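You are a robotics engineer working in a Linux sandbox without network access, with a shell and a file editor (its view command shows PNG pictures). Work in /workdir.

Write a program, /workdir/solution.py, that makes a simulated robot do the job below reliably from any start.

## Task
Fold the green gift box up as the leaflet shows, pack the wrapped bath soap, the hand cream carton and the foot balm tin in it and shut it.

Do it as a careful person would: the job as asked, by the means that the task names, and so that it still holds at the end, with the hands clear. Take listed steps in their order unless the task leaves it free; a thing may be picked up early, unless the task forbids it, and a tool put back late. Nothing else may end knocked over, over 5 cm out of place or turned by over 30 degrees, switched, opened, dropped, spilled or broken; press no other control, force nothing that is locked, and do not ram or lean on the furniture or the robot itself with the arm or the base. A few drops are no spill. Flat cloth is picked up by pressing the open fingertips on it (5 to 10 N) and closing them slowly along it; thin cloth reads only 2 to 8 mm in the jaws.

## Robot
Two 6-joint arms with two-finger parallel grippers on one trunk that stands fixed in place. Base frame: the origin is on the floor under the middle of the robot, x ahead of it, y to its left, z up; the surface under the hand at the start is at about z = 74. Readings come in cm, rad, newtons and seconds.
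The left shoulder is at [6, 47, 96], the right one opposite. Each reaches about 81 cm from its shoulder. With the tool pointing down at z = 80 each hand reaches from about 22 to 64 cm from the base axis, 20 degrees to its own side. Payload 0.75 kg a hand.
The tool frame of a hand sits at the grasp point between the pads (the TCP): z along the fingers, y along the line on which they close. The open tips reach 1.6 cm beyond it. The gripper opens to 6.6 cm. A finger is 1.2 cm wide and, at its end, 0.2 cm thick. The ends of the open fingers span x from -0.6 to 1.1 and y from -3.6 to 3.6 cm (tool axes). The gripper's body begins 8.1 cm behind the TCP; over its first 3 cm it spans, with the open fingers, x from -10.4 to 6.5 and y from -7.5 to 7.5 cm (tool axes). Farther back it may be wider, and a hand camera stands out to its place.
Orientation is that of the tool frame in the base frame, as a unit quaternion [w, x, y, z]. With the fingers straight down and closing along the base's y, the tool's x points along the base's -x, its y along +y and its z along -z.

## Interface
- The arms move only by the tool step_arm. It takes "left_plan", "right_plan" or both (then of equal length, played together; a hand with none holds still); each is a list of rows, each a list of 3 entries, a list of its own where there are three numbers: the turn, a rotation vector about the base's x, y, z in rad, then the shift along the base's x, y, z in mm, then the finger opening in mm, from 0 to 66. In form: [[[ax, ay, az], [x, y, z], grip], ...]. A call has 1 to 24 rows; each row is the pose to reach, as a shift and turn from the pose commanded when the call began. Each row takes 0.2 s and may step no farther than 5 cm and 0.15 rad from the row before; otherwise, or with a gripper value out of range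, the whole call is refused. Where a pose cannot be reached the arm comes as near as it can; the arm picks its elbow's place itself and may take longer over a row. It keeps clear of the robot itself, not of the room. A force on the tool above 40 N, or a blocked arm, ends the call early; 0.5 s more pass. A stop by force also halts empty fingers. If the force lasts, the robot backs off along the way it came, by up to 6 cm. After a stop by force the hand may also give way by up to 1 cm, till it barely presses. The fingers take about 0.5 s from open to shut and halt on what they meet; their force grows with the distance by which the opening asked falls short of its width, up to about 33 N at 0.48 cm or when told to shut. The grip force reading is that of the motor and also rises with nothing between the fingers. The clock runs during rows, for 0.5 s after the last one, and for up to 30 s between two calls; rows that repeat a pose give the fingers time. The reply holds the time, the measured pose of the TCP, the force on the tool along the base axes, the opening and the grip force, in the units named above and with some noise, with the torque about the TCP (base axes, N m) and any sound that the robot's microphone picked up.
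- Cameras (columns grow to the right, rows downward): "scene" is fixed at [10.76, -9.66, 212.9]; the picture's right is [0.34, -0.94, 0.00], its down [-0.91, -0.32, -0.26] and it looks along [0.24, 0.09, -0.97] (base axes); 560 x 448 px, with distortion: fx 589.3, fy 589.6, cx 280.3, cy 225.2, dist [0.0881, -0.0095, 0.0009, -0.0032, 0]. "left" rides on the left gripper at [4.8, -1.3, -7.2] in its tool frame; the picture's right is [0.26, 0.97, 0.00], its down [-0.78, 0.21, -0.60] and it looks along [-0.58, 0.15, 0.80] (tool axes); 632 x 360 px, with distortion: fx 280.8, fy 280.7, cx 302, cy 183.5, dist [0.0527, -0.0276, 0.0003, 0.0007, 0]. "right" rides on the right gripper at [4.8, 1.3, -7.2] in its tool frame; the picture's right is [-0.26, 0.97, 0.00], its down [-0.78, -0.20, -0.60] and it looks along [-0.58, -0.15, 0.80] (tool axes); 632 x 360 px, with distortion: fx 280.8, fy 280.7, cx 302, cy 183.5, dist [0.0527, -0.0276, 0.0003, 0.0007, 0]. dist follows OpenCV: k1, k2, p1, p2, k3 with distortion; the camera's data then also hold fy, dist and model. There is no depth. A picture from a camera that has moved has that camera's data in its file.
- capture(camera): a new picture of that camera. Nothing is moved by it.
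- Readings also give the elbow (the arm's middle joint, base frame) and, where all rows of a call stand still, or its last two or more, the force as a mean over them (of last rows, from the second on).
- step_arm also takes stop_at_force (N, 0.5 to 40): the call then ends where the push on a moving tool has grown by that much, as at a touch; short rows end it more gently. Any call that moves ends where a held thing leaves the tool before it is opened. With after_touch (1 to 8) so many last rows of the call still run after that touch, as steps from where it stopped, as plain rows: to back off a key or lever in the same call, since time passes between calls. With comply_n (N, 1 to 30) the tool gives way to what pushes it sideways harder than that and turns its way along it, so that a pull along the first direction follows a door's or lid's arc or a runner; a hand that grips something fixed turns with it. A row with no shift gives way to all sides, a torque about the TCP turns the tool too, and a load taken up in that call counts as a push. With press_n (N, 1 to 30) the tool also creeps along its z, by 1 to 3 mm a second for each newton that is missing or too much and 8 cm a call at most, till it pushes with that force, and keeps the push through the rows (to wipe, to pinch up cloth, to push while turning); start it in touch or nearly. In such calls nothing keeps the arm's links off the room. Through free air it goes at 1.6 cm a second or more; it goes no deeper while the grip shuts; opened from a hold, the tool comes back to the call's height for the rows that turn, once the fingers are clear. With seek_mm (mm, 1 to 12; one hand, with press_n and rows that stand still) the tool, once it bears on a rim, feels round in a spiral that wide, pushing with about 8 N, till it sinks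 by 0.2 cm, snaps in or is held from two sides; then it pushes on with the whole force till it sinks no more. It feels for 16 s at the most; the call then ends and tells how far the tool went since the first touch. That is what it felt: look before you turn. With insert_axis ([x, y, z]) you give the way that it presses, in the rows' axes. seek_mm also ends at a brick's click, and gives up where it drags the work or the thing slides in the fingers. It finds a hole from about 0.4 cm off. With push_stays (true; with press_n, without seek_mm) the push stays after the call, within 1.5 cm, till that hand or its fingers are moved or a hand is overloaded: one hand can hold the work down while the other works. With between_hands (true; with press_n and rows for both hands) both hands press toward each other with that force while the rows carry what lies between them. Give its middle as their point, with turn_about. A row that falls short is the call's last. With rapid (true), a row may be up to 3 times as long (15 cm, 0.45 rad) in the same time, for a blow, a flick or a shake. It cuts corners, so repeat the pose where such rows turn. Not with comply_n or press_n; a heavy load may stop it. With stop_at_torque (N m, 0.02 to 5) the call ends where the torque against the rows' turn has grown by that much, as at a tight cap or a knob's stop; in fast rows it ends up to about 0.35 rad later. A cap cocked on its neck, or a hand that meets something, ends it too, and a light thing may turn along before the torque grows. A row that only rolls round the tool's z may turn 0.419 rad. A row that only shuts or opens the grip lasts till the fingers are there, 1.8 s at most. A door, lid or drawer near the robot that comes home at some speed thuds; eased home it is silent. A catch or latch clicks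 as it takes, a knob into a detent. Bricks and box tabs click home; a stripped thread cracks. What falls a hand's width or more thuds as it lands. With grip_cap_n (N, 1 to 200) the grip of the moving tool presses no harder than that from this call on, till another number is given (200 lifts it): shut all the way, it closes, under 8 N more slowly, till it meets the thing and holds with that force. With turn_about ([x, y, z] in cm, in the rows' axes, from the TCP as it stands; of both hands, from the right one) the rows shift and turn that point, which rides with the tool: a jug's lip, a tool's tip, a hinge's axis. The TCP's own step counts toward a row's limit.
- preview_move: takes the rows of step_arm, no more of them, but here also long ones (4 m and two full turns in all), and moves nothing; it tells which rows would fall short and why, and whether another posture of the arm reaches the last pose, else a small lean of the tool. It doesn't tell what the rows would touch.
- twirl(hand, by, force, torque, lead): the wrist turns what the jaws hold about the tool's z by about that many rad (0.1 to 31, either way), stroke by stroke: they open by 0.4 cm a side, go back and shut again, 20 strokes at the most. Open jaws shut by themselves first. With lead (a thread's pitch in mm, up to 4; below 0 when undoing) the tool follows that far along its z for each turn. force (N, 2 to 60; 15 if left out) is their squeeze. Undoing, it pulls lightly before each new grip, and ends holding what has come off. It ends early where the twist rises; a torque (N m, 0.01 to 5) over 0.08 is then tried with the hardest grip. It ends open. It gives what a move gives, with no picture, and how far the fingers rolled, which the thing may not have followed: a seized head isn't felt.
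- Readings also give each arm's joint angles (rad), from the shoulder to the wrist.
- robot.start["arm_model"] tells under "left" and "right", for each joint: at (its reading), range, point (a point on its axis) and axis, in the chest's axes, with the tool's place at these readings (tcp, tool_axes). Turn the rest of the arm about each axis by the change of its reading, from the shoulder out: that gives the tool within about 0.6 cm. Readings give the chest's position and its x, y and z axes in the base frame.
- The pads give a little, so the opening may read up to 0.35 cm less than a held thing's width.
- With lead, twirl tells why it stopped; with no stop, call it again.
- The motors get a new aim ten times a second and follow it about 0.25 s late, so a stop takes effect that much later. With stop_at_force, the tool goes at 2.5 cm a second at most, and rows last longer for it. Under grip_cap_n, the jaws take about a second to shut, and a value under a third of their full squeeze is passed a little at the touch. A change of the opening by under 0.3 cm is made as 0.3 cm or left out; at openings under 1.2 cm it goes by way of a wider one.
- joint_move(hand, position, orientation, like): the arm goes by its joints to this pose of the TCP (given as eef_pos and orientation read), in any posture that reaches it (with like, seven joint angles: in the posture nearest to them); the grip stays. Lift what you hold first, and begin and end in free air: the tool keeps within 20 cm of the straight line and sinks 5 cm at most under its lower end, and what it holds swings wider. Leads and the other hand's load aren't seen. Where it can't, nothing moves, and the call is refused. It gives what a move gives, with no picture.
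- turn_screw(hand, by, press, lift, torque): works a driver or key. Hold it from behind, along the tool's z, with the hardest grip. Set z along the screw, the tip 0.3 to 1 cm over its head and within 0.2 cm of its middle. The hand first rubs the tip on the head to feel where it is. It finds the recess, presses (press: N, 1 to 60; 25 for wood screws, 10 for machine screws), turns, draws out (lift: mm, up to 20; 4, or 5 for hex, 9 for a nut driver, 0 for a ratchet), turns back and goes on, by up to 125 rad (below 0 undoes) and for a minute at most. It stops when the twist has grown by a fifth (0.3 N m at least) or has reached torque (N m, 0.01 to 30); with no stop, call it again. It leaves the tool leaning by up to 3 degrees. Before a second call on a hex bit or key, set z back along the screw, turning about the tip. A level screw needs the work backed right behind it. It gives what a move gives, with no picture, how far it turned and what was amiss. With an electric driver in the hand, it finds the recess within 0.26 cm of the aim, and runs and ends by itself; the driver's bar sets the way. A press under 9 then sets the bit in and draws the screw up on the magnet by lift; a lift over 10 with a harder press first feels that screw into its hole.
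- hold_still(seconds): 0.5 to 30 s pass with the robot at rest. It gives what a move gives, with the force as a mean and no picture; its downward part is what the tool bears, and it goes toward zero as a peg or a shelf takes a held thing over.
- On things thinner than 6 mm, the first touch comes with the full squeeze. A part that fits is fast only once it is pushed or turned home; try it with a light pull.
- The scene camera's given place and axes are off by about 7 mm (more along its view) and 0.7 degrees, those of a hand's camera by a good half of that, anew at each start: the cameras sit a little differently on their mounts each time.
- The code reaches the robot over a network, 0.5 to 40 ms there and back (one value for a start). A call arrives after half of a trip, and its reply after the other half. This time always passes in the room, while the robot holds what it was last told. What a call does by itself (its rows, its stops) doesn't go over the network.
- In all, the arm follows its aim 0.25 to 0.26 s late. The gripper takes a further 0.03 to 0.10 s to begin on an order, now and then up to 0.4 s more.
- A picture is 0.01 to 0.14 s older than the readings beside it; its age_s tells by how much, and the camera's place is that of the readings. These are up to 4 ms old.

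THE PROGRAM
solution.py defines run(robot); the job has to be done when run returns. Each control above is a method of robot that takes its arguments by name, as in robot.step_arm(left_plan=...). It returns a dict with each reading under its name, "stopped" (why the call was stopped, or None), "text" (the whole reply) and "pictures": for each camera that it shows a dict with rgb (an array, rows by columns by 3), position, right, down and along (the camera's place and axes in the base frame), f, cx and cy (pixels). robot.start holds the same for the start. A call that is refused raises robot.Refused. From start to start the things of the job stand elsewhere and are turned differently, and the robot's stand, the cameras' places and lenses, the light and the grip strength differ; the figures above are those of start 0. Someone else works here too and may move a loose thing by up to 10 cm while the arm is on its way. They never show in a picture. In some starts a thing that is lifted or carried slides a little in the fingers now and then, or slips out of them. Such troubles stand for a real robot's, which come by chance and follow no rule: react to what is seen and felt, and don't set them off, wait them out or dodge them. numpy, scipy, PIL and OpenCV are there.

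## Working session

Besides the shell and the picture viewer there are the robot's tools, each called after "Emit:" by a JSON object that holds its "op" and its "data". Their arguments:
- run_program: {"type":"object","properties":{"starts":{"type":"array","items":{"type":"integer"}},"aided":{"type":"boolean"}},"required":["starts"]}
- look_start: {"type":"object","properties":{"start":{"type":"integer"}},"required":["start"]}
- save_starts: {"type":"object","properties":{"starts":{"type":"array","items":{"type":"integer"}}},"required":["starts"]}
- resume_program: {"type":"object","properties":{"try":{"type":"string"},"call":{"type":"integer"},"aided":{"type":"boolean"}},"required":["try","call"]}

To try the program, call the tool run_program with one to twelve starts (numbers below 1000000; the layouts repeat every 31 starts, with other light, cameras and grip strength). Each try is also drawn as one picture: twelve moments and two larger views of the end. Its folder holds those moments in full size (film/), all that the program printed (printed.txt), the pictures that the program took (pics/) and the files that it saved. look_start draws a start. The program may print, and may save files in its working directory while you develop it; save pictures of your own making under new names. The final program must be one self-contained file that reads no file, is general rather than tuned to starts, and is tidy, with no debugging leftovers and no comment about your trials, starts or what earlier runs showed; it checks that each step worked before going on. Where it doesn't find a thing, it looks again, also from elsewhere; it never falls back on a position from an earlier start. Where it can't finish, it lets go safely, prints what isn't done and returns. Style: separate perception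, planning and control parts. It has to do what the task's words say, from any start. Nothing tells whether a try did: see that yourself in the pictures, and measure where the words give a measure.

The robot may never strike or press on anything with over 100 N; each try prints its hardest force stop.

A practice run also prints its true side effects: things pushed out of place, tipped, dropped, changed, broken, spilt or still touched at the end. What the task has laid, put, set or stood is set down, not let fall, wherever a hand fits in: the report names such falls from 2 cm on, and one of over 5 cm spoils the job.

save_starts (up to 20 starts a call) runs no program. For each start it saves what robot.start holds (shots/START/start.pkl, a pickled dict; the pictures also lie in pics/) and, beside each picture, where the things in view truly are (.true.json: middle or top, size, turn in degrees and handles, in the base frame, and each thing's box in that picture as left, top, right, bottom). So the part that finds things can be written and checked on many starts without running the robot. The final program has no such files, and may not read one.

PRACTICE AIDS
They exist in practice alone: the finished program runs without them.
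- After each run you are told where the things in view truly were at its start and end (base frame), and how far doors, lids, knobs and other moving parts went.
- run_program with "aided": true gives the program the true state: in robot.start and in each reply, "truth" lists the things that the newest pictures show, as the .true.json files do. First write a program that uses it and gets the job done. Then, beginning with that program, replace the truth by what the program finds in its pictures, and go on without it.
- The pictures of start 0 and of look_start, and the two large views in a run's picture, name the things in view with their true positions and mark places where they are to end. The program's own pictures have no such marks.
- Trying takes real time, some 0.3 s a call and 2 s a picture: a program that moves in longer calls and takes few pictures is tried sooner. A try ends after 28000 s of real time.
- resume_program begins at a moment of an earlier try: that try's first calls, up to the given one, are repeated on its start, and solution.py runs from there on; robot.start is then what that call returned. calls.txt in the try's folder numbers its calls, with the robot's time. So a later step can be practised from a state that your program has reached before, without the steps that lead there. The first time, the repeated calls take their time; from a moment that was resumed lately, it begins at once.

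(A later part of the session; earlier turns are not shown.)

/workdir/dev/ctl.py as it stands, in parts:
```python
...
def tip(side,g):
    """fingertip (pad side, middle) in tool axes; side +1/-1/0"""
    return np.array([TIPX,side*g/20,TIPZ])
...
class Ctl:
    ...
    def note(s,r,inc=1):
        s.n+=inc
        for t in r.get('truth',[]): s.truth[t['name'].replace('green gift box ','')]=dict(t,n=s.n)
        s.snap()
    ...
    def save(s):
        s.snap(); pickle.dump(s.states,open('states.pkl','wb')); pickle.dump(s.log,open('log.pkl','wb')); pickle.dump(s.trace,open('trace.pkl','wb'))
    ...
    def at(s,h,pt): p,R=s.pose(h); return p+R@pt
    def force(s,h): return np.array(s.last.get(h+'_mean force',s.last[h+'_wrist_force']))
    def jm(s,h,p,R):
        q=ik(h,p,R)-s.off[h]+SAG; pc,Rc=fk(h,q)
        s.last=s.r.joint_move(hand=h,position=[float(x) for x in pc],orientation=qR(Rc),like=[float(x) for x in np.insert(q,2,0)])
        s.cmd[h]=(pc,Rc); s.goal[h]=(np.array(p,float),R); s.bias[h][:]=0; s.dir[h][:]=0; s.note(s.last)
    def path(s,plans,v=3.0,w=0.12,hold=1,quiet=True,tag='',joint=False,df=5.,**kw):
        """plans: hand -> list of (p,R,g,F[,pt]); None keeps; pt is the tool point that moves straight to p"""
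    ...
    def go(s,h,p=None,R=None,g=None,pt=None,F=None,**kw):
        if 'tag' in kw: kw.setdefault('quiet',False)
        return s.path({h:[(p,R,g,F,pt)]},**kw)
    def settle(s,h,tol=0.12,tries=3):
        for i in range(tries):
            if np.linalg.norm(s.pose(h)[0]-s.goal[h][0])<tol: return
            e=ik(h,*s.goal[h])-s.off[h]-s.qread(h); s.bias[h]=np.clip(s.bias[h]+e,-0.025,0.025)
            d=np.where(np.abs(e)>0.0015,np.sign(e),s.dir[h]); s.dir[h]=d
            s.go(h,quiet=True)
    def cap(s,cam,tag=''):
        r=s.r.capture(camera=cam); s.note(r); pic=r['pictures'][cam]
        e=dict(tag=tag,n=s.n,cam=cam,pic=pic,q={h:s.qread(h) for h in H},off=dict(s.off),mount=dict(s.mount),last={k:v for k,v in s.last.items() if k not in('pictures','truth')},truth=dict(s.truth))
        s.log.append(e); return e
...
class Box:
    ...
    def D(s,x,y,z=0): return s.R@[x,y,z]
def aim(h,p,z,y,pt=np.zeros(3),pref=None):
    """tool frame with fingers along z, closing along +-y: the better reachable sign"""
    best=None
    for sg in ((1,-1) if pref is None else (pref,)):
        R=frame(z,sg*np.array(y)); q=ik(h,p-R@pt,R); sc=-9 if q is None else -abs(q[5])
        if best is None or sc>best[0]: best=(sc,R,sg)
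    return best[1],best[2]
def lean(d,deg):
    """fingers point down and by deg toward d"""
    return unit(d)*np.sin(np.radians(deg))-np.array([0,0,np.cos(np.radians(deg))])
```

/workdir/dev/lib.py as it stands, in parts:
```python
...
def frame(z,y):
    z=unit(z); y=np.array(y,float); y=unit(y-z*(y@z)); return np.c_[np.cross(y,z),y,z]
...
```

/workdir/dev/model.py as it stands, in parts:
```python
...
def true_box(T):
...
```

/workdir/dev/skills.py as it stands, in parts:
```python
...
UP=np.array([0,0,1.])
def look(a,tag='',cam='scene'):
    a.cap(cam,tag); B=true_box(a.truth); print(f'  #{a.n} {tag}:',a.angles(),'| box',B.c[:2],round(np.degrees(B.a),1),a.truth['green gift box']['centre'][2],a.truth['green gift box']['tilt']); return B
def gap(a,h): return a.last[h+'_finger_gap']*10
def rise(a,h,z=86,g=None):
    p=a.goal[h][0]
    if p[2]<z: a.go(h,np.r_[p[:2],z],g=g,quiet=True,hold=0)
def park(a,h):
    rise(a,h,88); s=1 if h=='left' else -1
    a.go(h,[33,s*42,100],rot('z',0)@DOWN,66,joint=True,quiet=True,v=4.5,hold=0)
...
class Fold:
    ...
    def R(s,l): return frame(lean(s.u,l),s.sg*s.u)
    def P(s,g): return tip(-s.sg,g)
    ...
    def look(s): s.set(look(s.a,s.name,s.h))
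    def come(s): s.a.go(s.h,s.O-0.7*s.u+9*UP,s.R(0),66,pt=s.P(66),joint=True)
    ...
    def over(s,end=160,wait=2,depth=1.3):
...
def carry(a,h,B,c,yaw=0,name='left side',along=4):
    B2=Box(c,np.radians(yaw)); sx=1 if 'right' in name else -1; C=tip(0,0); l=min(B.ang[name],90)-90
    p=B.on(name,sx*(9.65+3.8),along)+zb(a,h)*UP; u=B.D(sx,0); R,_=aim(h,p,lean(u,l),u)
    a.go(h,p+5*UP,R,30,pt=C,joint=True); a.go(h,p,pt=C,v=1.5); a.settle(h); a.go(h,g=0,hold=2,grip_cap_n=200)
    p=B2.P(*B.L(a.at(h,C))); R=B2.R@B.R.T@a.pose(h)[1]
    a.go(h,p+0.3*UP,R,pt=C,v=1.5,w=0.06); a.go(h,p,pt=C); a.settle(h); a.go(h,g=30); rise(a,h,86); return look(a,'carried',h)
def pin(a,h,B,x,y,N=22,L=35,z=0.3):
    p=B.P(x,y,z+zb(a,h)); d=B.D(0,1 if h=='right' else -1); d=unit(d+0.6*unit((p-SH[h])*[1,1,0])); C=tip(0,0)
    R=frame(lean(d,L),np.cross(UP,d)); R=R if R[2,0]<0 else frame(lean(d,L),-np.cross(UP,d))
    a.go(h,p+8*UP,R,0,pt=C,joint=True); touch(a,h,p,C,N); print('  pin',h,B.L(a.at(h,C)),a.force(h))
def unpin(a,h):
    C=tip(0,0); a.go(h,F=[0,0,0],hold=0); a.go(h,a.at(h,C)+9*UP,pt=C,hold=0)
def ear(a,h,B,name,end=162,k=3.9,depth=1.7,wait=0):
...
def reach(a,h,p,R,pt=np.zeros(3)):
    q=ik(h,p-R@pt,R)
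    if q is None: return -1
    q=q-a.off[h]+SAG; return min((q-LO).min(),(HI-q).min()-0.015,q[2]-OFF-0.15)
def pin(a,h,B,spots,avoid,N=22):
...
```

Emit:
{"op": "resume_program", "data": {"try": "039_start26", "call": 276, "aided": true}}

```text
start 26: the program ran to its end; ended at 424 s after 20 calls; force stops 2, the hardest at 40 N; side effects: none; picture: runs/040_start26/film.png
truly, at the start (base frame, cm): green gift box middle [43.5, 16.5, 74.1], turned 0.0 degrees; wrapped bath soap middle [48.9, -17.0, 75.1], turned -152.0 degrees; green gift box inside top [43.5, 16.7, 74.3], turned 0.0 degrees; hand cream carton middle [35.0, -32.4, 75.1], turned 73.0 degrees; foot balm tin middle [38.2, -21.6, 75.1], turned 2.0 degrees; green gift box left front ear middle [31.2, 5.3, 74.1], turned to -0.0 degrees (shut 90.0, open 0.0); green gift box left side middle [31.2, 16.6, 74.1], turned to 0.0 degrees (shut 90.0, open 0.0); green gift box front wall middle [43.5, 5.2, 74.1], turned to -0.0 degrees (shut 90.0, open 0.0); green gift box wall top middle [43.4, 2.2, 74.1], turned to -0.0 degrees (shut 90.0, open 0.0); green gift box inner wall middle [43.4, -0.8, 74.1], turned to -0.0 degrees (shut 90.0, open 0.0); green gift box left back ear middle [31.3, 27.9, 74.1], turned to 0.0 degrees (shut 90.0, open 0.0); green gift box back wall middle [43.6, 27.8, 74.1], turned to -0.0 degrees (shut 90.0, open 0.0); green gift box right front ear middle [55.8, 5.1, 74.1], turned to -0.0 degrees (shut 90.0, open 0.0); green gift box right side middle [55.9, 16.4, 74.1], turned to 0.0 degrees (shut 90.0, open 0.0); green gift box right back ear middle [55.9, 27.7, 74.1], turned to 0.0 degrees (shut 90.0, open 0.0); green gift box left lid wing middle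 [32.5, 39.1, 74.1], turned to 0.0 degrees (shut 90.0, open 0.0)
truly, at the end (base frame, cm): green gift box middle [37.3, 7.6, 74.1], turned -6.0 degrees; wrapped bath soap middle [48.9, -17.0, 75.1], turned -152.0 degrees; green gift box inside top [37.3, 7.7, 74.3], turned -6.0 degrees; hand cream carton middle [35.0, -32.4, 75.1], turned 73.0 degrees; foot balm tin middle [38.2, -21.6, 75.1], turned 2.0 degrees; green gift box inner wall middle [36.0, -4.1, 81.6], turned to 30.3 degrees (shut 90.0, open 0.0); green gift box wall top middle [35.9, -4.4, 78.7], turned to 16.5 degrees (shut 90.0, open 0.0); green gift box front wall middle [36.1, -2.7, 76.3], turned to 52.3 degrees (shut 90.0, open 0.0); green gift box left front ear middle [29.1, -0.3, 77.2], turned to 82.2 degrees (shut 90.0, open 0.0); green gift box right front ear middle [43.5, -2.0, 77.2], turned to 80.2 degrees (shut 90.0, open 0.0); green gift box right side middle [47.3, 6.4, 76.8], turned to 80.6 degrees (shut 90.0, open 0.0); green gift box right back ear middle [45.4, 15.4, 77.2], turned to 83.2 degrees (shut 90.0, open 0.0); green gift box left side middle [27.3, 8.7, 76.8], turned to 80.6 degrees (shut 90.0, open 0.0); green gift box left back ear middle [31.1, 17.3, 77.2], turned to 76.2 degrees (shut 90.0, open 0.0); green gift box back wall middle [38.5, 18.8, 74.1], turned to -0.0 degrees (shut 90.0, open 0.0); green gift box lid middle [39.7, 29.5, 74.1], turned to 0.0 degrees (shut 90.0, open 0.0)
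truly, parts that move: green gift box left front ear turns from 90 (shut) to 0 (open) degrees: -0 at the start, -0 to 114.5 on the way, 82.2 at the end; green gift box left side turns from 90 (shut) to 0 (open) degrees: 0 at the start, 0 to 82.8 on the way, 80.6 at the end; green gift box front wall turns from 90 (shut) to 0 (open) degrees: -0 at the start, -0 to 94 on the way, 52.3 at the end; green gift box wall top turns from 90 (shut) to 0 (open) degrees: -0 at the start, -0 to 35.7 on the way, 16.5 at the end; green gift box inner wall turns from 90 (shut) to 0 (open) degrees: -0 at the start, -0 to 58.6 on the way, 30.3 at the end; green gift box left back ear turns from 90 (shut) to 0 (open) degrees: 0 at the start, 0 to 76.7 on the way, 76.2 at the end; green gift box back wall turns from 90 (shut) to 0 (open) degrees: -0 at the start, -0 to 0.2 on the way, -0 at the end; green gift box right front ear turns from 90 (shut) to 0 (open) degrees: -0 at the start, -0 to 108.5 on the way, 80.2 at the end
    279 ready [42, 7, 7, 81, 75, 82, 72] [-22.35   2.41] [-18.64   6.48] 55 0.0 [-2. -2.  2.] [36.9  6.6] -6.5
    281 up [85, 11, 11, 80, 74, 89, 88] [-11.9    5.11] [-8.26  9.25] 55 0.0 [-2. -4.  2.] [36.9  6.6] -6.5
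    283 roll45 [93, 26, 23, 80, 75, 107, 100] [-9.01  4.16] [-5.32  8.29] 55 1.4 [-2. -4.  6.] [36.9  6.6] -6.5
    285 roll90 [94, 30, 52, 79, 78, 114, 108] [-8.7   4.08] [-4.54  6.31] 47 0.6 [ -7. -13.  22.] [36.9  6.6] -6.5
#286  r d[0. 0. 0.] r[0. 0. 0.] F[1. 2. 3.] g4.25/5.5 ['stopped in row 8 (right hand): the force on the tool passed its limit at 40 N (the reading']
    287 roll135 [93, 31, 58, 80, 80, 109, 108] [-8.5   5.09] [-4.37  6.1 ] 42 5.5 [1. 2. 3.] [36.9  6.7] -6.4
#288  r d[0. 0. 0.] r[0. 0. 0.] F[2. 6. 4.] g3.38/0.2 ['stopped in row 5 (right hand): the force on the tool passed its limit at 40 N (the reading']
    289 roll180 [90, 33, 59, 81, 81, 104, 99] [-8.73  5.83] [-5.35  6.03] 34 0.2 [2. 6. 4.] [37.2  7.3] -6.4
#290 shut r d[0.15 0.16 0.38] r[ 0.9 -0.5  0. ] F[1. 1. 8.] g0.0/17.2 
    291 shut [88, 33, 54, 81, 81, 90, 90] [-7.05  6.31] [-7.05  6.31] 0 17.2 [1. 1. 8.] [37.3  7.5] -6.3
  #296 end: fw=52 iw=30 lbe=76 lfe=82 ls=81 rbe=83 rfe=80 rs=81 wt=16 | box [37.3  7.6] -6.4 74.1 0
```

```bash
cd /workdir; cat > solution.py <<'E'
import sys; sys.path.insert(0,'/workdir/dev')
from skills import *
def run(robot):
  a=Ctl(robot,('039',276)); h='right'
  try:
    B=true_box(a.truth); u=B.D(0,1); X=0; z=0.1
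    _,sg=aim(h,B.P(X,-10,3),lean(u,30),u); R=lambda l:frame(lean(u,l),sg*u); Q=lambda g:tip(-sg,g); P=lambda g:tip(sg,g)
    def st(tag): a.cap(h,tag); b=true_box(a.truth); T=a.truth; print('   ',a.n,tag,[round(T[k]['now']) for k in('front wall','wall top','inner wall','left side','right side','left front ear','right front ear')],b.L(a.at(h,Q(gap(a,h))))[1:],b.L(a.at(h,P(gap(a,h))))[1:],round(gap(a,h)),a.last[h+'_grasp_force'],a.force(h).round(),b.c[:2],round(np.degrees(b.a),1))
    a.go(h,B.P(X,-20,11),R(48),55,pt=P(55)); a.go(h,B.P(X,-18.5,6.6),pt=P(55))
    a.path({h:[(B.P(X,y,z+k),None,None,F*u,P(55)) for y,k,F in [(-15,7,0),(-12,8.2,2),(-9.7,8.8,3)]]},v=0.8); st('up')
    def pose(f):
        zq=np.interp(f,[0,90,180],[3.8,3.3,2.3]); t=np.radians(f); y,k=-9.4+3.6*np.sin(t)+1.15*(f/180)**3,5.5+3.6*np.cos(t); yq=-8.79-zq*0.17
        L=min(np.degrees(np.arctan2(k-zq,y-yq)),48); g=min(np.hypot(k-zq,y-yq)*10,55)
        return (B.P(X,y,z+k),R(max(L,0)),g,np.interp(f,[0,60,100,150,180],[3,4,4,5,6])*u-np.interp(f,[0,90,130,180],[0,13,14,5])*UP,P(g))
    for f0,f1 in [(0,45),(45,75),(75,105),(105,130),(130,155),(155,180)]:
        a.path({h:[pose(f) for f in np.arange(f0+5,f1+1,5.)]},grip_cap_n=200); st(f'roll{f1}')
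        if a.last['stopped']: return
    a.go(h,g=0,hold=3,tag='shut'); st('shut')
    a.go(h,B.P(X,-8.32,2.3),pt=tip(0,0),F=10*u-5*UP,tag='in'); st('in')
  finally: a.save()
E
```

```text
(no output)
```

Emit:
{"op": "resume_program", "data": {"try": "039_start26", "call": 276, "aided": true}}

```text
start 26: the program ran to its end; ended at 415 s after 10 calls; force stops 1, the hardest at 40 N; side effects: gb box is still touched; gb box inner is still touched; picture: runs/041_start26/film.png
truly, at the start (base frame, cm): green gift box middle [43.5, 16.5, 74.1], turned 0.0 degrees; wrapped bath soap middle [48.9, -17.0, 75.1], turned -152.0 degrees; green gift box inside top [43.5, 16.7, 74.3], turned 0.0 degrees; hand cream carton middle [35.0, -32.4, 75.1], turned 73.0 degrees; foot balm tin middle [38.2, -21.6, 75.1], turned 2.0 degrees; green gift box left front ear middle [31.2, 5.3, 74.1], turned to -0.0 degrees (shut 90.0, open 0.0); green gift box left side middle [31.2, 16.6, 74.1], turned to 0.0 degrees (shut 90.0, open 0.0); green gift box front wall middle [43.5, 5.2, 74.1], turned to -0.0 degrees (shut 90.0, open 0.0); green gift box wall top middle [43.4, 2.2, 74.1], turned to -0.0 degrees (shut 90.0, open 0.0); green gift box inner wall middle [43.4, -0.8, 74.1], turned to -0.0 degrees (shut 90.0, open 0.0); green gift box left back ear middle [31.3, 27.9, 74.1], turned to 0.0 degrees (shut 90.0, open 0.0); green gift box back wall middle [43.6, 27.8, 74.1], turned to -0.0 degrees (shut 90.0, open 0.0); green gift box right front ear middle [55.8, 5.1, 74.1], turned to -0.0 degrees (shut 90.0, open 0.0); green gift box right side middle [55.9, 16.4, 74.1], turned to 0.0 degrees (shut 90.0, open 0.0); green gift box right back ear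 middle [55.9, 27.7, 74.1], turned to 0.0 degrees (shut 90.0, open 0.0); green gift box left lid wing middle [32.5, 39.1, 74.1], turned to 0.0 degrees (shut 90.0, open 0.0)
truly, at the end (base frame, cm): green gift box middle [36.9, 6.7, 74.1], turned -6.0 degrees; wrapped bath soap middle [48.9, -17.0, 75.1], turned -152.0 degrees; green gift box inside top [37.0, 6.9, 74.3], turned -6.0 degrees; foot balm tin middle [38.2, -21.6, 75.1], turned 2.0 degrees; green gift box wall top middle [36.0, -1.4, 79.7], turned to 50.3 degrees (shut 90.0, open 0.0); green gift box inner wall middle [36.3, 1.5, 80.1], turned to 31.0 degrees (shut 90.0, open 0.0); green gift box front wall middle [36.0, -1.8, 76.8], turned to 92.9 degrees (shut 90.0, open 0.0); green gift box back wall middle [38.2, 17.9, 74.2], turned to 0.1 degrees (shut 90.0, open 0.0); green gift box right back ear middle [45.0, 14.5, 77.2], turned to 83.5 degrees (shut 90.0, open 0.0); green gift box right front ear middle [43.4, -1.5, 77.2], turned to 108.7 degrees (shut 90.0, open 0.0); green gift box left back ear middle [30.8, 16.4, 77.2], turned to 76.7 degrees (shut 90.0, open 0.0); green gift box right side middle [46.9, 5.5, 76.8], turned to 81.3 degrees (shut 90.0, open 0.0); green gift box left side middle [27.0, 7.8, 76.8], turned to 81.3 degrees (shut 90.0, open 0.0); green gift box lid middle [39.4, 28.7, 74.2], turned to -0.1 degrees (shut 90.0, open 0.0); green gift box right lid wing middle [50.7, 27.7, 74.2], turned to 0.2 degrees (shut 90.0, open 0.0); green gift box left lid wing middle [28.3, 30.3, 74.2], turned to 0.1 degrees (shut 90.0, open 0.0)
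truly, parts that move: green gift box left front ear turns from 90 (shut) to 0 (open) degrees: -0 at the start, -0 to 109 on the way, 109 at the end; green gift box left side turns from 90 (shut) to 0 (open) degrees: 0 at the start, 0 to 81.4 on the way, 81.3 at the end; green gift box front wall turns from 90 (shut) to 0 (open) degrees: -0 at the start, -0 to 93.1 on the way, 92.9 at the end; green gift box wall top turns from 90 (shut) to 0 (open) degrees: -0 at the start, -0 to 51.1 on the way, 50.3 at the end; green gift box inner wall turns from 90 (shut) to 0 (open) degrees: -0 at the start, -0 to 31 on the way, 31 at the end; green gift box left back ear turns from 90 (shut) to 0 (open) degrees: 0 at the start, 0 to 76.7 on the way, 76.7 at the end; green gift box back wall turns from 90 (shut) to 0 (open) degrees: -0 at the start, -0 to 0.2 on the way, 0.1 at the end; green gift box right front ear turns from 90 (shut) to 0 (open) degrees: -0 at the start, -0 to 108.7 on the way, 108.7 at the end
    280 up [79, 10, 10, 80, 74, 87, 86] [-13.09   4.95] [-9.42  9.06] 55 0.0 [-2. -5.  2.] [36.9  6.6] -6.5
    282 roll45 [92, 19, 18, 80, 74, 102, 97] [-10.61   3.88] [-7.04  7.74] 53 1.5 [-1. -4.  7.] [36.9  6.6] -6.6
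    284 roll75 [93, 51, 24, 80, 80, 108, 108] [-9.53  3.26] [-5.91  6.34] 48 3.5 [-2. -5. 14.] [36.9  6.6] -6.5
#285  r d[0. 0. 0.] r[0. 0. 0.] F[0. 0. 3.] g4.0/0.1 ['stopped in row 7 (right hand): the force on the tool passed its limit at 40 N (the reading']
    286 roll105 [93, 50, 31, 81, 81, 109, 109] [-9.45  4.56] [-5.79  6.19] 40 0.1 [0. 0. 3.] [36.9  6.7] -6.5
```

```bash
cd /workdir; cat > solution.py <<'E'
import sys; sys.path.insert(0,'/workdir/dev')
from skills import *
def run(robot):
  a=Ctl(robot,('039',265)); h='right'
  try:
    B=true_box(a.truth); u=B.D(0,1); X=0; z=0.1
    _,sg=aim(h,B.P(X,-10,3),lean(u,30),u); R=lambda l:frame(lean(u,l),sg*u); Q=lambda g:tip(-sg,g); P=lambda g:tip(sg,g)
    def st(tag): a.cap(h,tag); b=true_box(a.truth); T=a.truth; print('   ',a.n,tag,[round(T[k]['now']) for k in('front wall','wall top','inner wall','left side','right side','left front ear','right front ear')],b.L(a.at(h,Q(gap(a,h))))[1:],b.L(a.at(h,P(gap(a,h))))[1:],round(gap(a,h)),a.last[h+'_grasp_force'],a.force(h).round(),b.c[:2],round(np.degrees(b.a),1))
    for y,k in [(-15.2,5.3),(-13,6.5),(-10.8,6.9)]:
        a.go(h,B.P(X,y,z+k),pt=Q(45),F=5*u,v=0.6); st('Q')
    a.path({h:[(B.P(X,-15,7),None,None,[0,0,0],Q(45)),(B.P(X,-21,8),R(48),None,None,P(45))]}); st('free')
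    a.go(h,B.P(X,-19,4.5),pt=P(45)); st('ready')
    a.path({h:[(B.P(X,y,z+k),None,None,F*u,P(45)) for y,k,F in [(-16,4.8,0),(-13,6.5,3),(-10.8,7.1,5)]]},v=0.8); st('up')
    def pose(y,k,yq,zq,Fy,Fz):
        L=min(np.degrees(np.arctan2(k-zq,y-yq)),48); g=min(np.hypot(k-zq,y-yq)*10,55)
        return (B.P(X,y,z+k),R(max(L,0)),g,Fy*u-Fz*UP,P(g))
    K=np.array([(-10.8,7.1,-13.8,3.8,5,0),(-8.4,7.1,-11.8,3.4,4,5),(-6.6,6.4,-10,3.2,3,11),(-5.6,5.2,-9.5,3.1,3,14),(-5.9,3.8,-9.4,2.8,3,14),(-7,2.5,-9.3,2.3,4,10),(-8.2,2,-9.2,2,5,5)])
    for k0,k1 in zip(K,K[1:]):
        a.path({h:[pose(*(k0+(k1-k0)*t)) for t in np.linspace(0.2,1,5)]},grip_cap_n=200); st('roll')
        if a.last['stopped']: return
    a.go(h,g=0,hold=3,tag='shut'); st('shut')
    a.go(h,B.P(X,-8.32,2.3),pt=tip(0,0),F=10*u-5*UP,tag='in'); st('in')
  finally: a.save()
E
```

```text
(no output)
```

Emit:
{"op": "resume_program", "data": {"try": "039_start26", "call": 265, "aided": true}}

```text
start 26: the program ran to its end; ended at 415 s after 28 calls; force stops 0; side effects: gb box is still touched; gb box front is still touched; picture: runs/042_start26/film.png
truly, at the start (base frame, cm): green gift box middle [43.5, 16.5, 74.1], turned 0.0 degrees; wrapped bath soap middle [48.9, -17.0, 75.1], turned -152.0 degrees; green gift box inside top [43.5, 16.7, 74.3], turned 0.0 degrees; hand cream carton middle [35.0, -32.4, 75.1], turned 73.0 degrees; foot balm tin middle [38.2, -21.6, 75.1], turned 2.0 degrees; green gift box left front ear middle [31.2, 5.3, 74.1], turned to -0.0 degrees (shut 90.0, open 0.0); green gift box left side middle [31.2, 16.6, 74.1], turned to 0.0 degrees (shut 90.0, open 0.0); green gift box front wall middle [43.5, 5.2, 74.1], turned to -0.0 degrees (shut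 90.0, open 0.0); green gift box wall top middle [43.4, 2.2, 74.1], turned to -0.0 degrees (shut 90.0, open 0.0); green gift box inner wall middle [43.4, -0.8, 74.1], turned to -0.0 degrees (shut 90.0, open 0.0); green gift box left back ear middle [31.3, 27.9, 74.1], turned to 0.0 degrees (shut 90.0, open 0.0); green gift box back wall middle [43.6, 27.8, 74.1], turned to -0.0 degrees (shut 90.0, open 0.0); green gift box right front ear middle [55.8, 5.1, 74.1], turned to -0.0 degrees (shut 90.0, open 0.0); green gift box right side middle [55.9, 16.4, 74.1], turned to 0.0 degrees (shut 90.0, open 0.0); green gift box right back ear middle [55.9, 27.7, 74.1], turned to 0.0 degrees (shut 90.0, open 0.0); green gift box left lid wing middle [32.5, 39.1, 74.1], turned to 0.0 degrees (shut 90.0, open 0.0)
truly, at the end (base frame, cm): green gift box middle [37.1, 6.8, 74.1], turned -5.0 degrees; wrapped bath soap middle [48.9, -17.0, 75.1], turned -152.0 degrees; green gift box inside top [37.2, 6.9, 74.3], turned -5.0 degrees; hand cream carton middle [35.0, -32.4, 75.1], turned 73.0 degrees; foot balm tin middle [38.2, -21.6, 75.1], turned 2.0 degrees; green gift box front wall middle [36.4, -0.8, 76.6], turned to 113.5 degrees (shut 90.0, open 0.0); green gift box wall top middle [36.5, 0.5, 79.3], turned to 17.6 degrees (shut 90.0, open 0.0); green gift box inner wall middle [36.7, 2.7, 81.2], turned to 8.9 degrees (shut 90.0, open 0.0); green gift box back wall middle [38.2, 18.1, 74.1], turned to 0.1 degrees (shut 90.0, open 0.0); green gift box left front ear middle [26.6, 1.6, 77.4], turned to 137.5 degrees (shut 90.0, open 0.0); green gift box right back ear middle [47.2, 14.5, 78.1], turned to 83.5 degrees (shut 90.0, open 0.0); green gift box right front ear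 middle [46.5, -0.3, 77.4], turned to 137.3 degrees (shut 90.0, open 0.0); green gift box left back ear middle [28.7, 16.6, 78.0], turned to 76.6 degrees (shut 90.0, open 0.0); green gift box right side middle [48.6, 5.7, 76.1], turned to 47.0 degrees (shut 90.0, open 0.0); green gift box left side middle [25.7, 7.9, 76.1], turned to 47.1 degrees (shut 90.0, open 0.0); green gift box lid middle [39.2, 28.8, 74.2], turned to -0.1 degrees (shut 90.0, open 0.0)
truly, parts that move: green gift box left front ear turns from 90 (shut) to 0 (open) degrees: -0 at the start, -0 to 160.5 on the way, 137.5 at the end; green gift box left side turns from 90 (shut) to 0 (open) degrees: 0 at the start, 0 to 82.8 on the way, 47.1 at the end; green gift box front wall turns from 90 (shut) to 0 (open) degrees: -0 at the start, -0 to 124.8 on the way, 113.5 at the end; green gift box wall top turns from 90 (shut) to 0 (open) degrees: -0 at the start, -0 to 40.6 on the way, 17.6 at the end; green gift box inner wall turns from 90 (shut) to 0 (open) degrees: -0 at the start, -0 to 16.9 on the way, 8.9 at the end; green gift box left back ear turns from 90 (shut) to 0 (open) degrees: 0 at the start, 0 to 76.7 on the way, 76.6 at the end; green gift box back wall turns from 90 (shut) to 0 (open) degrees: -0 at the start, -0 to 0.1 on the way, 0.1 at the end; green gift box right front ear turns from 90 (shut) to 0 (open) degrees: -0 at the start, -0 to 161.4 on the way, 137.3 at the end
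    267 Q [26, 18, 17, 83, 82, 82, 70] [-15.31   5.48] [-11.93   8.51] 45 1.5 [ 1. -5. -3.] [37.1  6.7] -5.4
    269 Q [48, 17, 16, 83, 76, 82, 75] [-12.87   6.8 ] [-9.55  9.83] 45 0.3 [-3. -7.  4.] [37.1  6.7] -5.5
    271 Q [68, 14, 13, 82, 75, 85, 82] [-10.62   7.18] [-7.31 10.18] 45 1.1 [-3. -6.  2.] [37.1  6.7] -5.4
    273 free [31, 9, 9, 82, 75, 82, 72] [-23.92   4.92] [-20.95   8.24] 45 0.0 [ 3.  2. -1.] [37.1  6.7] -5.4
    275 ready [31, 9, 9, 82, 75, 82, 72] [-22.03   1.19] [-19.03   4.49] 45 0.0 [-1. -2.  2.] [37.1  6.7] -5.4
    277 up [71, 11, 10, 81, 74, 85, 83] [-13.54   4.05] [-10.61   7.37] 44 0.0 [-3. -6.  2.] [37.1  6.7] -5.5
    279 roll [90, 11, 10, 81, 74, 90, 91] [-12.04   2.81] [-8.6   6.43] 50 0.1 [-2. -6.  2.] [37.1  6.7] -5.4
    281 roll [103, 12, 9, 71, 72, 146, 149] [-10.94   2.61] [-7.4   5.84] 48 1.4 [-2. -8. 12.] [37.1  6.8] -5.4
    283 roll [111, 41, 9, 63, 63, 156, 156] [-10.41   3.37] [-6.42  5.45] 45 0.0 [ -8. -16.  24.] [37.1  6.8] -5.5
    285 roll [121, 38, 9, 50, 50, 160, 161] [-9.15  3.94] [-5.6   5.02] 37 1.5 [-3. -7. 24.] [37.1  6.8] -5.5
    287 roll [124, 35, 9, 44, 44, 160, 160] [-7.73  4.48] [-5.31  4.84] 24 2.9 [-2. -2. 22.] [37.1  6.8] -5.4
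    289 roll [125, 18, 9, 40, 40, 154, 154] [-7.08  4.42] [-5.96  4.5 ] 11 2.7 [-1. -1. 18.] [37.1  6.8] -5.4
#290 shut r d[-0.55  0.76  0.08] r[ 0.4 -0.2  0.7] F[-0. -2.  8.] g0.0/17.7 
    291 shut [113, 18, 9, 47, 47, 136, 136] [-8.08  2.18] [-8.08  2.18] 0 17.7 [-0. -2.  8.] [37.1  6.8] -5.4
#292 in r d[-0.59  0.43 -0.2 ] r[-0.   0.1  0.3] F[ -6. -14.   7.] g0.0/18.3 
    293 in [114, 18, 9, 47, 47, 138, 137] [-8.05  2.1 ] [-8.05  2.1 ] 0 18.3 [ -6. -14.   7.] [37.1  6.8] -5.4
```

```bash
cd /workdir; cat > solution.py <<'E'
import sys; sys.path.insert(0,'/workdir/dev')
from skills import *
def run(robot):
  a=Ctl(robot,('039',267)); h='right'
  try:
    B=true_box(a.truth); u=B.D(0,1); X=0; z=0.1
    _,sg=aim(h,B.P(X,-10,3),lean(u,30),u); R=lambda l:frame(lean(u,l),sg*u); Q=lambda g:tip(-sg,g); P=lambda g:tip(sg,g)
    def st(tag): a.cap(h,tag); b=true_box(a.truth); T=a.truth; print('   ',a.n,tag,[round(T[k]['now']) for k in('front wall','wall top','inner wall','left side','right side','left front ear','right front ear')],b.L(a.at(h,Q(gap(a,h))))[1:],b.L(a.at(h,P(gap(a,h))))[1:],round(gap(a,h)),a.last[h+'_grasp_force'],a.force(h).round(),b.c[:2],round(np.degrees(b.a),1))
    def pt(fw,be,s):
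        d=lambda t:np.array([-np.cos(np.radians(t)),np.sin(np.radians(t))]); return np.array([-8.65,0.14])+5.3*d(fw)+0.67*d(fw+be/2)+s*d(fw+be)
    def held(fw,be,Fy,Fz): y,k=pt(fw,be,3.6); return (B.P(X,y,k+z),R(np.clip(90-fw-be,-20,42)),0,Fy*u-Fz*UP,tip(0,0))
    K=np.array([(15,30,2,-3),(8,60,7,2),(4,90,7,6),(4,120,5,9),(30,70,2,-4),(60,40,5,-3)],float)
    for k0,k1 in zip(K,K[1:]):
        a.path({h:[held(*(k0+(k1-k0)*t)) for t in np.linspace(0.15,1,7)]},hold=2); st('held')
    a.path({h:[held(*(K[-1]+(np.array([30,45,0,0])-K[-1])*t)) for t in np.linspace(0.2,1,5)]}); a.go(h,g=40); a.go(h,a.goal[h][0]-4*a.goal[h][1][:,2]); st('free')
    a.go(h,B.P(X,-19,12),R(48),50,pt=P(50)); a.go(h,B.P(X,-17,6.8),pt=P(50)); st('ready')
    a.path({h:[(B.P(X,y,z+k),None,None,F*u,P(50)) for y,k,F in [(-13,7.5,0),(-10,8,2)]]},v=0.8); st('up')
    def pose(y,k,yq,zq,Fy,Fz):
        L=min(np.degrees(np.arctan2(k-zq,y-yq)),48); g=min(np.hypot(k-zq,y-yq)*10,55)
        return (B.P(X,y,z+k),R(max(L,0)),g,Fy*u-Fz*UP,P(g))
    K=np.array([(-10,8,-13.3,4.3,2,0),(-7.5,8,-11,4,4,2),(-5.7,6.9,-9.6,3.6,5,7),(-5.3,5.4,-9.4,3.3,4,13),(-5.9,3.8,-9.4,2.8,3,14),(-7,2.5,-9.3,2.3,4,10),(-8.2,2,-9.2,2,5,5)])
    for k0,k1 in zip(K,K[1:]):
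        a.path({h:[pose(*(k0+(k1-k0)*t)) for t in np.linspace(0.2,1,5)]},grip_cap_n=200); st('roll')
        if a.last['stopped'] or a.truth['front wall']['now']>95: return
    a.go(h,g=0,hold=3,tag='shut'); st('shut')
    a.go(h,B.P(X,-8.32,2.3),pt=tip(0,0),F=10*u-5*UP,tag='in'); st('in')
  finally: a.save()
E
```

```text
(no output)
```

Emit:
{"op": "resume_program", "data": {"try": "039_start26", "call": 267, "aided": true}}

```text
start 26: the program ran to its end; ended at 432 s after 35 calls; force stops 0; side effects: gb box is still touched; gb box front is still touched; gb box inner is still touched; picture: runs/043_start26/film.png
truly, at the start (base frame, cm): green gift box middle [43.5, 16.5, 74.1], turned 0.0 degrees; wrapped bath soap middle [48.9, -17.0, 75.1], turned -152.0 degrees; green gift box inside top [43.5, 16.7, 74.3], turned 0.0 degrees; hand cream carton middle [35.0, -32.4, 75.1], turned 73.0 degrees; foot balm tin middle [38.2, -21.6, 75.1], turned 2.0 degrees; green gift box left front ear middle [31.2, 5.3, 74.1], turned to -0.0 degrees (shut 90.0, open 0.0); green gift box left side middle [31.2, 16.6, 74.1], turned to 0.0 degrees (shut 90.0, open 0.0); green gift box front wall middle [43.5, 5.2, 74.1], turned to -0.0 degrees (shut 90.0, open 0.0); green gift box wall top middle [43.4, 2.2, 74.1], turned to -0.0 degrees (shut 90.0, open 0.0); green gift box inner wall middle [43.4, -0.8, 74.1], turned to -0.0 degrees (shut 90.0, open 0.0); green gift box left back ear middle [31.3, 27.9, 74.1], turned to 0.0 degrees (shut 90.0, open 0.0); green gift box back wall middle [43.6, 27.8, 74.1], turned to -0.0 degrees (shut 90.0, open 0.0); green gift box right front ear middle [55.8, 5.1, 74.1], turned to -0.0 degrees (shut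 90.0, open 0.0); green gift box right side middle [55.9, 16.4, 74.1], turned to 0.0 degrees (shut 90.0, open 0.0); green gift box right back ear middle [55.9, 27.7, 74.1], turned to 0.0 degrees (shut 90.0, open 0.0); green gift box left lid wing middle [32.5, 39.1, 74.1], turned to 0.0 degrees (shut 90.0, open 0.0)
truly, at the end (base frame, cm): green gift box middle [36.9, 6.6, 74.1], turned -7.0 degrees; wrapped bath soap middle [48.9, -17.0, 75.1], turned -152.0 degrees; green gift box inside top [36.9, 6.8, 74.3], turned -7.0 degrees; hand cream carton middle [35.0, -32.4, 75.1], turned 73.0 degrees; foot balm tin middle [38.2, -21.6, 75.1], turned 2.0 degrees; green gift box wall top middle [35.9, -1.8, 79.8], turned to 19.3 degrees (shut 90.0, open 0.0); green gift box inner wall middle [36.2, 0.6, 78.9], turned to 98.0 degrees (shut 90.0, open 0.0); green gift box front wall middle [35.9, -1.9, 76.8], turned to 90.8 degrees (shut 90.0, open 0.0); green gift box back wall middle [38.2, 17.9, 74.1], turned to 0.1 degrees (shut 90.0, open 0.0); green gift box right front ear middle [42.8, -1.4, 76.7], turned to 109.9 degrees (shut 90.0, open 0.0); green gift box right back ear middle [44.5, 14.5, 76.7], turned to 83.5 degrees (shut 90.0, open 0.0); green gift box left back ear middle [31.0, 16.4, 77.0], turned to 76.6 degrees (shut 90.0, open 0.0); green gift box right side middle [46.4, 5.6, 76.8], turned to 92.0 degrees (shut 90.0, open 0.0); green gift box left side middle [27.1, 7.8, 76.8], turned to 86.1 degrees (shut 90.0, open 0.0); green gift box lid middle [39.4, 28.6, 74.1], turned to -0.1 degrees (shut 90.0, open 0.0); green gift box right lid wing middle [50.6, 27.7, 74.2], turned to 0.1 degrees (shut 90.0, open 0.0)
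truly, parts that move: green gift box left front ear turns from 90 (shut) to 0 (open) degrees: -0 at the start, -0 to 100.5 on the way, 98.8 at the end; green gift box left side turns from 90 (shut) to 0 (open) degrees: 0 at the start, 0 to 89.6 on the way, 86.1 at the end; green gift box front wall turns from 90 (shut) to 0 (open) degrees: -0 at the start, -0 to 90.8 on the way, 90.8 at the end; green gift box wall top turns from 90 (shut) to 0 (open) degrees: -0 at the start, -0 to 95.6 on the way, 19.3 at the end; green gift box inner wall turns from 90 (shut) to 0 (open) degrees: -0 at the start, -0 to 98 on the way, 98 at the end; green gift box left back ear turns from 90 (shut) to 0 (open) degrees: 0 at the start, 0 to 76.7 on the way, 76.6 at the end; green gift box back wall turns from 90 (shut) to 0 (open) degrees: -0 at the start, -0 to 0.3 on the way, 0.1 at the end; green gift box right front ear turns from 90 (shut) to 0 (open) degrees: -0 at the start, -0 to 117.7 on the way, 109.9 at the end
    269 held [18, 24, 24, 83, 83, 82, 70] [-15.33   4.78] [-15.13   4.87] 2 25.0 [-4. -7.  4.] [36.9  6.6] -6.6
    271 held [8, 60, 26, 83, 83, 82, 70] [-14.03   4.26] [-13.81   4.25] 2 24.9 [ -4. -10.   4.] [36.9  6.6] -6.5
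    273 held [0, 96, 19, 83, 83, 82, 70] [-12.8    3.33] [-12.6    3.25] 2 25.1 [ -8. -15.   7.] [36.9  6.6] -6.6
    275 held [39, 49, 11, 83, 78, 82, 73] [-12.4   6.9] [-12.18   6.86] 2 25.2 [ 5.  6. -6.] [36.9  6.6] -6.6
    277 held [64, 28, 7, 82, 75, 84, 81] [-10.56   8.39] [-10.35   8.35] 2 25.0 [-4. -8. -8.] [36.9  6.6] -6.7
    281 free [29, 37, 9, 82, 75, 82, 72] [-17.48  10.2 ] [-13.61  11.21] 40 0.1 [ 4.  3. -1.] [36.9  6.6] -6.7
    284 ready [29, 37, 9, 82, 75, 82, 72] [-20.29   3.03] [-16.94   6.74] 50 0.1 [-1. -2.  2.] [36.9  6.6] -6.7
    286 up [48, 63, 13, 82, 74, 82, 74] [-13.15   4.43] [-9.8   8.14] 50 0.1 [-3. -3.  2.] [36.9  6.6] -6.6
    288 roll [60, 69, 15, 81, 74, 83, 79] [-10.91   3.96] [-7.34  7.92] 53 1.1 [-3. -7.  3.] [36.9  6.6] -6.6
    290 roll [77, 70, 17, 81, 76, 92, 104] [-9.51  3.55] [-5.55  6.89] 52 3.9 [-2. -6.  7.] [36.9  6.6] -6.6
    292 roll [82, 82, 23, 90, 92, 100, 118] [-9.31  3.08] [-5.1   5.23] 47 3.5 [ 0. -0. 11.] [36.9  6.6] -6.6
    294 roll [82, 80, 26, 89, 92, 99, 117] [-9.25  3.91] [-5.16  5.17] 43 19.7 [-4. -8. 24.] [36.9  6.6] -6.6
    296 roll [85, 56, 54, 87, 92, 89, 117] [-9.09  4.49] [-5.05  5.  ] 41 23.6 [ -7. -10.  29.] [36.9  6.6] -6.6
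    298 roll [90, 21, 91, 86, 92, 90, 117] [-8.63  4.58] [-4.97  4.79] 37 24.9 [-5. -8. 24.] [36.9  6.6] -6.6
#299 shut r d[-0.17  1.5   2.53] r[ 2.5 -1.2  0.1] F[-5. -8. 24.] g3.24/25.1 
    300 shut [90, 20, 97, 86, 92, 90, 110] [-8.65  4.55] [-5.42  4.7 ] 32 25.1 [-5. -8. 24.] [36.9  6.6] -6.6
#301 in r d[-0.2   1.15  2.31] r[ 2.2 -1.   0.1] F[ -9. -19.  26.] g3.17/25.4 
    302 in [91, 19, 98, 86, 92, 99, 110] [-8.6   4.54] [-5.43  4.67] 32 25.4 [ -9. -19.  26.] [36.9  6.6] -6.6
```

```bash
cd /workdir; cat runs/030_start26/solution.py; cat > solution.py <<'E'
import sys; sys.path.insert(0,'/workdir/dev')
from skills import *
def run(robot):
  a=Ctl(robot,('030',148)); h='left'
  try:
    B=look(a,'start')
    f=Fold(a,h,B,'left side',3,5.3); f.come(); f.over(140,wait=30)
    a.last=a.r.hold_still(seconds=20); a.note(a.last); f.look()
    f.over(152,wait=2)
  finally: a.save()
E
```

```text
import sys; sys.path.insert(0,'/workdir/dev')
from skills import *
def run(robot):
  a=Ctl(robot,('024',36)); h='left'
  try:
    B=true_box(a.truth)
    for name,al,r,end in [('left side',3,5.3,140),('right side',3,5.3,140),('right lid wing',0,4.4,160)]:
        f=Fold(a,h,B,name,al,r); f.come()
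        for i in range(4):
            if f.th<np.radians(28): f.lift()
        f.grip(); f.over(end); rise(a,h,86); B=f.B
  finally: a.save()
```

Emit:
{"op": "resume_program", "data": {"try": "030_start26", "call": 148, "aided": true}}

```text
start 26: the program ran to its end; ended at 302 s after 30 calls; force stops 0; side effects: none; picture: runs/044_start26/film.png
truly, at the start (base frame, cm): green gift box middle [43.5, 16.5, 74.1], turned 0.0 degrees; wrapped bath soap middle [48.9, -17.0, 75.1], turned -152.0 degrees; green gift box inside top [43.5, 16.7, 74.3], turned 0.0 degrees; hand cream carton middle [35.0, -32.4, 75.1], turned 73.0 degrees; foot balm tin middle [38.2, -21.6, 75.1], turned 2.0 degrees; green gift box left front ear middle [31.2, 5.3, 74.1], turned to -0.0 degrees (shut 90.0, open 0.0); green gift box left side middle [31.2, 16.6, 74.1], turned to 0.0 degrees (shut 90.0, open 0.0); green gift box front wall middle [43.5, 5.2, 74.1], turned to -0.0 degrees (shut 90.0, open 0.0); green gift box wall top middle [43.4, 2.2, 74.1], turned to -0.0 degrees (shut 90.0, open 0.0); green gift box inner wall middle [43.4, -0.8, 74.1], turned to -0.0 degrees (shut 90.0, open 0.0); green gift box left back ear middle [31.3, 27.9, 74.1], turned to 0.0 degrees (shut 90.0, open 0.0); green gift box back wall middle [43.6, 27.8, 74.1], turned to -0.0 degrees (shut 90.0, open 0.0); green gift box right front ear middle [55.8, 5.1, 74.1], turned to -0.0 degrees (shut 90.0, open 0.0); green gift box right side middle [55.9, 16.4, 74.1], turned to 0.0 degrees (shut 90.0, open 0.0); green gift box right back ear middle [55.9, 27.7, 74.1], turned to 0.0 degrees (shut 90.0, open 0.0); green gift box left lid wing middle [32.5, 39.1, 74.1],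 turned to 0.0 degrees (shut 90.0, open 0.0)
truly, at the end (base frame, cm): green gift box middle [45.0, 16.6, 74.2], turned 8.0 degrees; wrapped bath soap middle [48.9, -17.0, 75.1], turned -152.0 degrees; green gift box inside top [45.0, 16.8, 74.3], turned 8.0 degrees; hand cream carton middle [35.0, -32.4, 75.1], turned 73.0 degrees; foot balm tin middle [38.2, -21.6, 75.1], turned 2.0 degrees; green gift box left side middle [35.1, 15.1, 76.8], turned to 83.0 degrees (shut 90.0, open 0.0); green gift box left back ear middle [32.7, 26.0, 76.7], turned to -16.9 degrees (shut 90.0, open 0.0); green gift box left front ear middle [35.9, 4.0, 76.7], turned to -16.6 degrees (shut 90.0, open 0.0); green gift box back wall middle [43.3, 27.8, 74.2], turned to -0.0 degrees (shut 90.0, open 0.0); green gift box front wall middle [46.6, 5.4, 74.2], turned to 0.0 degrees (shut 90.0, open 0.0); green gift box wall top middle [47.0, 2.4, 74.2], turned to -0.1 degrees (shut 90.0, open 0.0); green gift box left lid wing middle [30.6, 37.2, 74.2], turned to 0.1 degrees (shut 90.0, open 0.0); green gift box right side middle [54.8, 18.0, 76.8], turned to 83.3 degrees (shut 90.0, open 0.0); green gift box right back ear middle [53.3, 29.2, 76.8], turned to -1.7 degrees (shut 90.0, open 0.0); green gift box inner wall middle [47.5, -0.5, 74.2], turned to -0.0 degrees (shut 90.0, open 0.0); green gift box lid middle [41.8, 38.5, 74.1], turned to 0.0 degrees (shut 90.0, open 0.0)
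truly, parts that move: green gift box left front ear turns from 90 (shut) to 0 (open) degrees: -0 at the start, -36.2 to -0 on the way, -16.6 at the end; green gift box left side turns from 90 (shut) to 0 (open) degrees: 0 at the start, 0 to 150.6 on the way, 83 at the end; green gift box front wall turns from 90 (shut) to 0 (open) degrees: -0 at the start, -0 to 0.2 on the way, 0 at the end; green gift box wall top turns from 90 (shut) to 0 (open) degrees: -0 at the start, -0.1 to -0 on the way, -0.1 at the end; green gift box inner wall turns from 90 (shut) to 0 (open) degrees: -0 at the start, -0 to -0 on the way, -0 at the end; green gift box left back ear turns from 90 (shut) to 0 (open) degrees: 0 at the start, -36.6 to 0 on the way, -16.9 at the end; green gift box back wall turns from 90 (shut) to 0 (open) degrees: -0 at the start, -0 to 0.1 on the way, -0 at the end; green gift box right front ear turns from 90 (shut) to 0 (open) degrees: -0 at the start, -1.4 to -0 on the way, -1.3 at the end
  #149 start: lbe=-5 lfe=-5? ls=80 rbe=-2 rfe=-1 rs=83 | box [41.9 16.1] 6.3 74.1 0
    154 shut 89.9 [0.1  4.49] [0.28 4.49] 2 25.0 [-1. -0.  7.] [42. 16.] 5.9
    156 arc 140.0 [-3.22  3.08] [-3.05  3.25] 2 24.8 [-3. -3. 16.] [42. 16.] 6.0
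    158 loose 140.1 [-3.8   2.12] [-2.84  3.1 ] 14 3.2 [-1. -3. 10.] [42.1 16.3] 5.8
   est 147.36993365720437 [-8.8  2.6 15.7]
    161 end 148.8 [-4.11  1.49] [-3.08  2.56] 15 5.1 [-6.  0. 13.] [42.3 16.3] 5.5
  #163 left side: lbe=-15 lfe=-15 ls=84 rbe=-2 rfe=-1? rs=84 | box [43.5 16.2] 7.0 74.2 0
  #165 left side: lbe=-15 lfe=-15 ls=84 rbe=-2 rfe=-1? rs=84 | box [43.5 16.2] 7.0 74.2 0
    169 shut 90.2 [0.16 4.49] [0.34 4.49] 2 25.4 [-1.  1.  5.] [43.6 16.2] 6.6
    171 arc 142.4 [-3.34  2.93] [-3.14  3.14] 3 25.1 [-3. -2. 14.] [43.3 16.7] 6.5
    173 loose 142.4 [-3.68  2.01] [-2.81  2.92] 13 2.5 [-1. -2.  8.] [43.3 16.7] 6.5
   est 151.79346911142122 [-11.7   2.5  21.2]
    176 end 150.6 [-4.05  1.27] [-3.05  2.36] 15 7.8 [-8.  1. 20.] [43.3 16.7] 6.5
  #178 left side: lbe=-17 lfe=-17 ls=83 rbe=-2 rfe=-1? rs=83 | box [45.  16.6] 8.3 74.2 0
```

```bash
cd /workdir; cat runs/032_start26/solution.py; cat >> dev/skills.py <<'E'
def wait(a,t): a.last=a.r.hold_still(seconds=t); a.note(a.last)
def shift(a,h,name,c,yaw,z=0):
    t=a.truth[name]; C=tip(0,0); p=np.r_[t['centre'][:2],74.45]; d=rot('z',t['yaw']+90)[:,0]; q=np.r_[c,74.45+z]
    if 'tin' in name: d=rot('z',yaw+90)[:,0]
    best=None
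    for L in(0,10,20,30):
      for sg in(1,-1):
        for k in(0,180):
          R=frame(lean(np.cross(UP,d)*np.sign(np.cross(UP,d)@(p-SH[h])),L),sg*d); R2=rot('z',(yaw+k-t['yaw'])*('tin' not in name))@R
          m=min(reach(a,h,p,R,C),reach(a,h,q,R2,C),reach(a,h,q+8*UP,R2,C),0.3)
          if m>0.04:
            sc=m-0.05*abs(ik(h,p,R)[5]-ik(h,q,R2)[5])
            if best is None or sc>best[0]: best=(sc,R,R2)
      if best: break
    _,R,R2=best
    a.go(h,p+9*UP,R,66,pt=C,joint=True); a.go(h,p+2.5*UP,pt=C); a.settle(h); a.go(h,p,pt=C,v=1); a.go(h,g=0,grip_cap_n=12,hold=5,tag='grasp')
    a.go(h,p+9*UP,pt=C,hold=0); a.go(h,q+8*UP,R2,pt=C,joint=True); a.go(h,q+1.5*UP,pt=C); a.settle(h); a.go(h,q,pt=C,v=0.7); a.go(h,g=min(gap(a,h)+14,66)); a.go(h,q+9*UP,pt=C,hold=0,grip_cap_n=200)
E
cat > solution.py <<'E'
import sys; sys.path.insert(0,'/workdir/dev')
from skills import *
def run(robot):
  a=Ctl(robot,('032',231))
  try:
    a.jm('right',[33,-35,95],DOWN); B=look(a,'start')
    shift(a,'right','foot balm tin',(44,-38),0); shift(a,'right','wrapped bath soap',(52,-32),90); park(a,'right'); B=look(a,'moved')
    B=carry(a,'left',B,(37,1),0)
    for h,o,sy in[('right','left',-1),('left','right',1)]:
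      park(a,h); 
      pin(a,o,B,[(0,-sy*11.5)],[(B.P(0,sy*5,5),DOWN,0)])
      for sd in('right','left'): B=ear(a,h,B,f"{sd} {'front' if sy<0 else 'back'} ear",wait=3)
      unpin(a,o); rise(a,h,88)
    park(a,'left'); look(a,'end')
  finally: a.save()
E
```

```text
import sys; sys.path.insert(0,'/workdir/dev')
from skills import *
def run(robot):
  a=Ctl(robot,('030',148))
  try:
    rise(a,'left',86); B=look(a,'start'); B=carry(a,'left',B,(36.5,8)); park(a,'left')
    pin(a,'right',B,0,-6)
    for name in ['right back ear','left back ear']: B=ear(a,'left',B,name); rise(a,'left',86)
    unpin(a,'right'); park(a,'right'); pin(a,'left',B,0,5)
    for name in ['right front ear','left front ear']: B=ear(a,'right',B,name); rise(a,'right',86)
    unpin(a,'left'); park(a,'right'); look(a,'end')
  finally: a.save()
```

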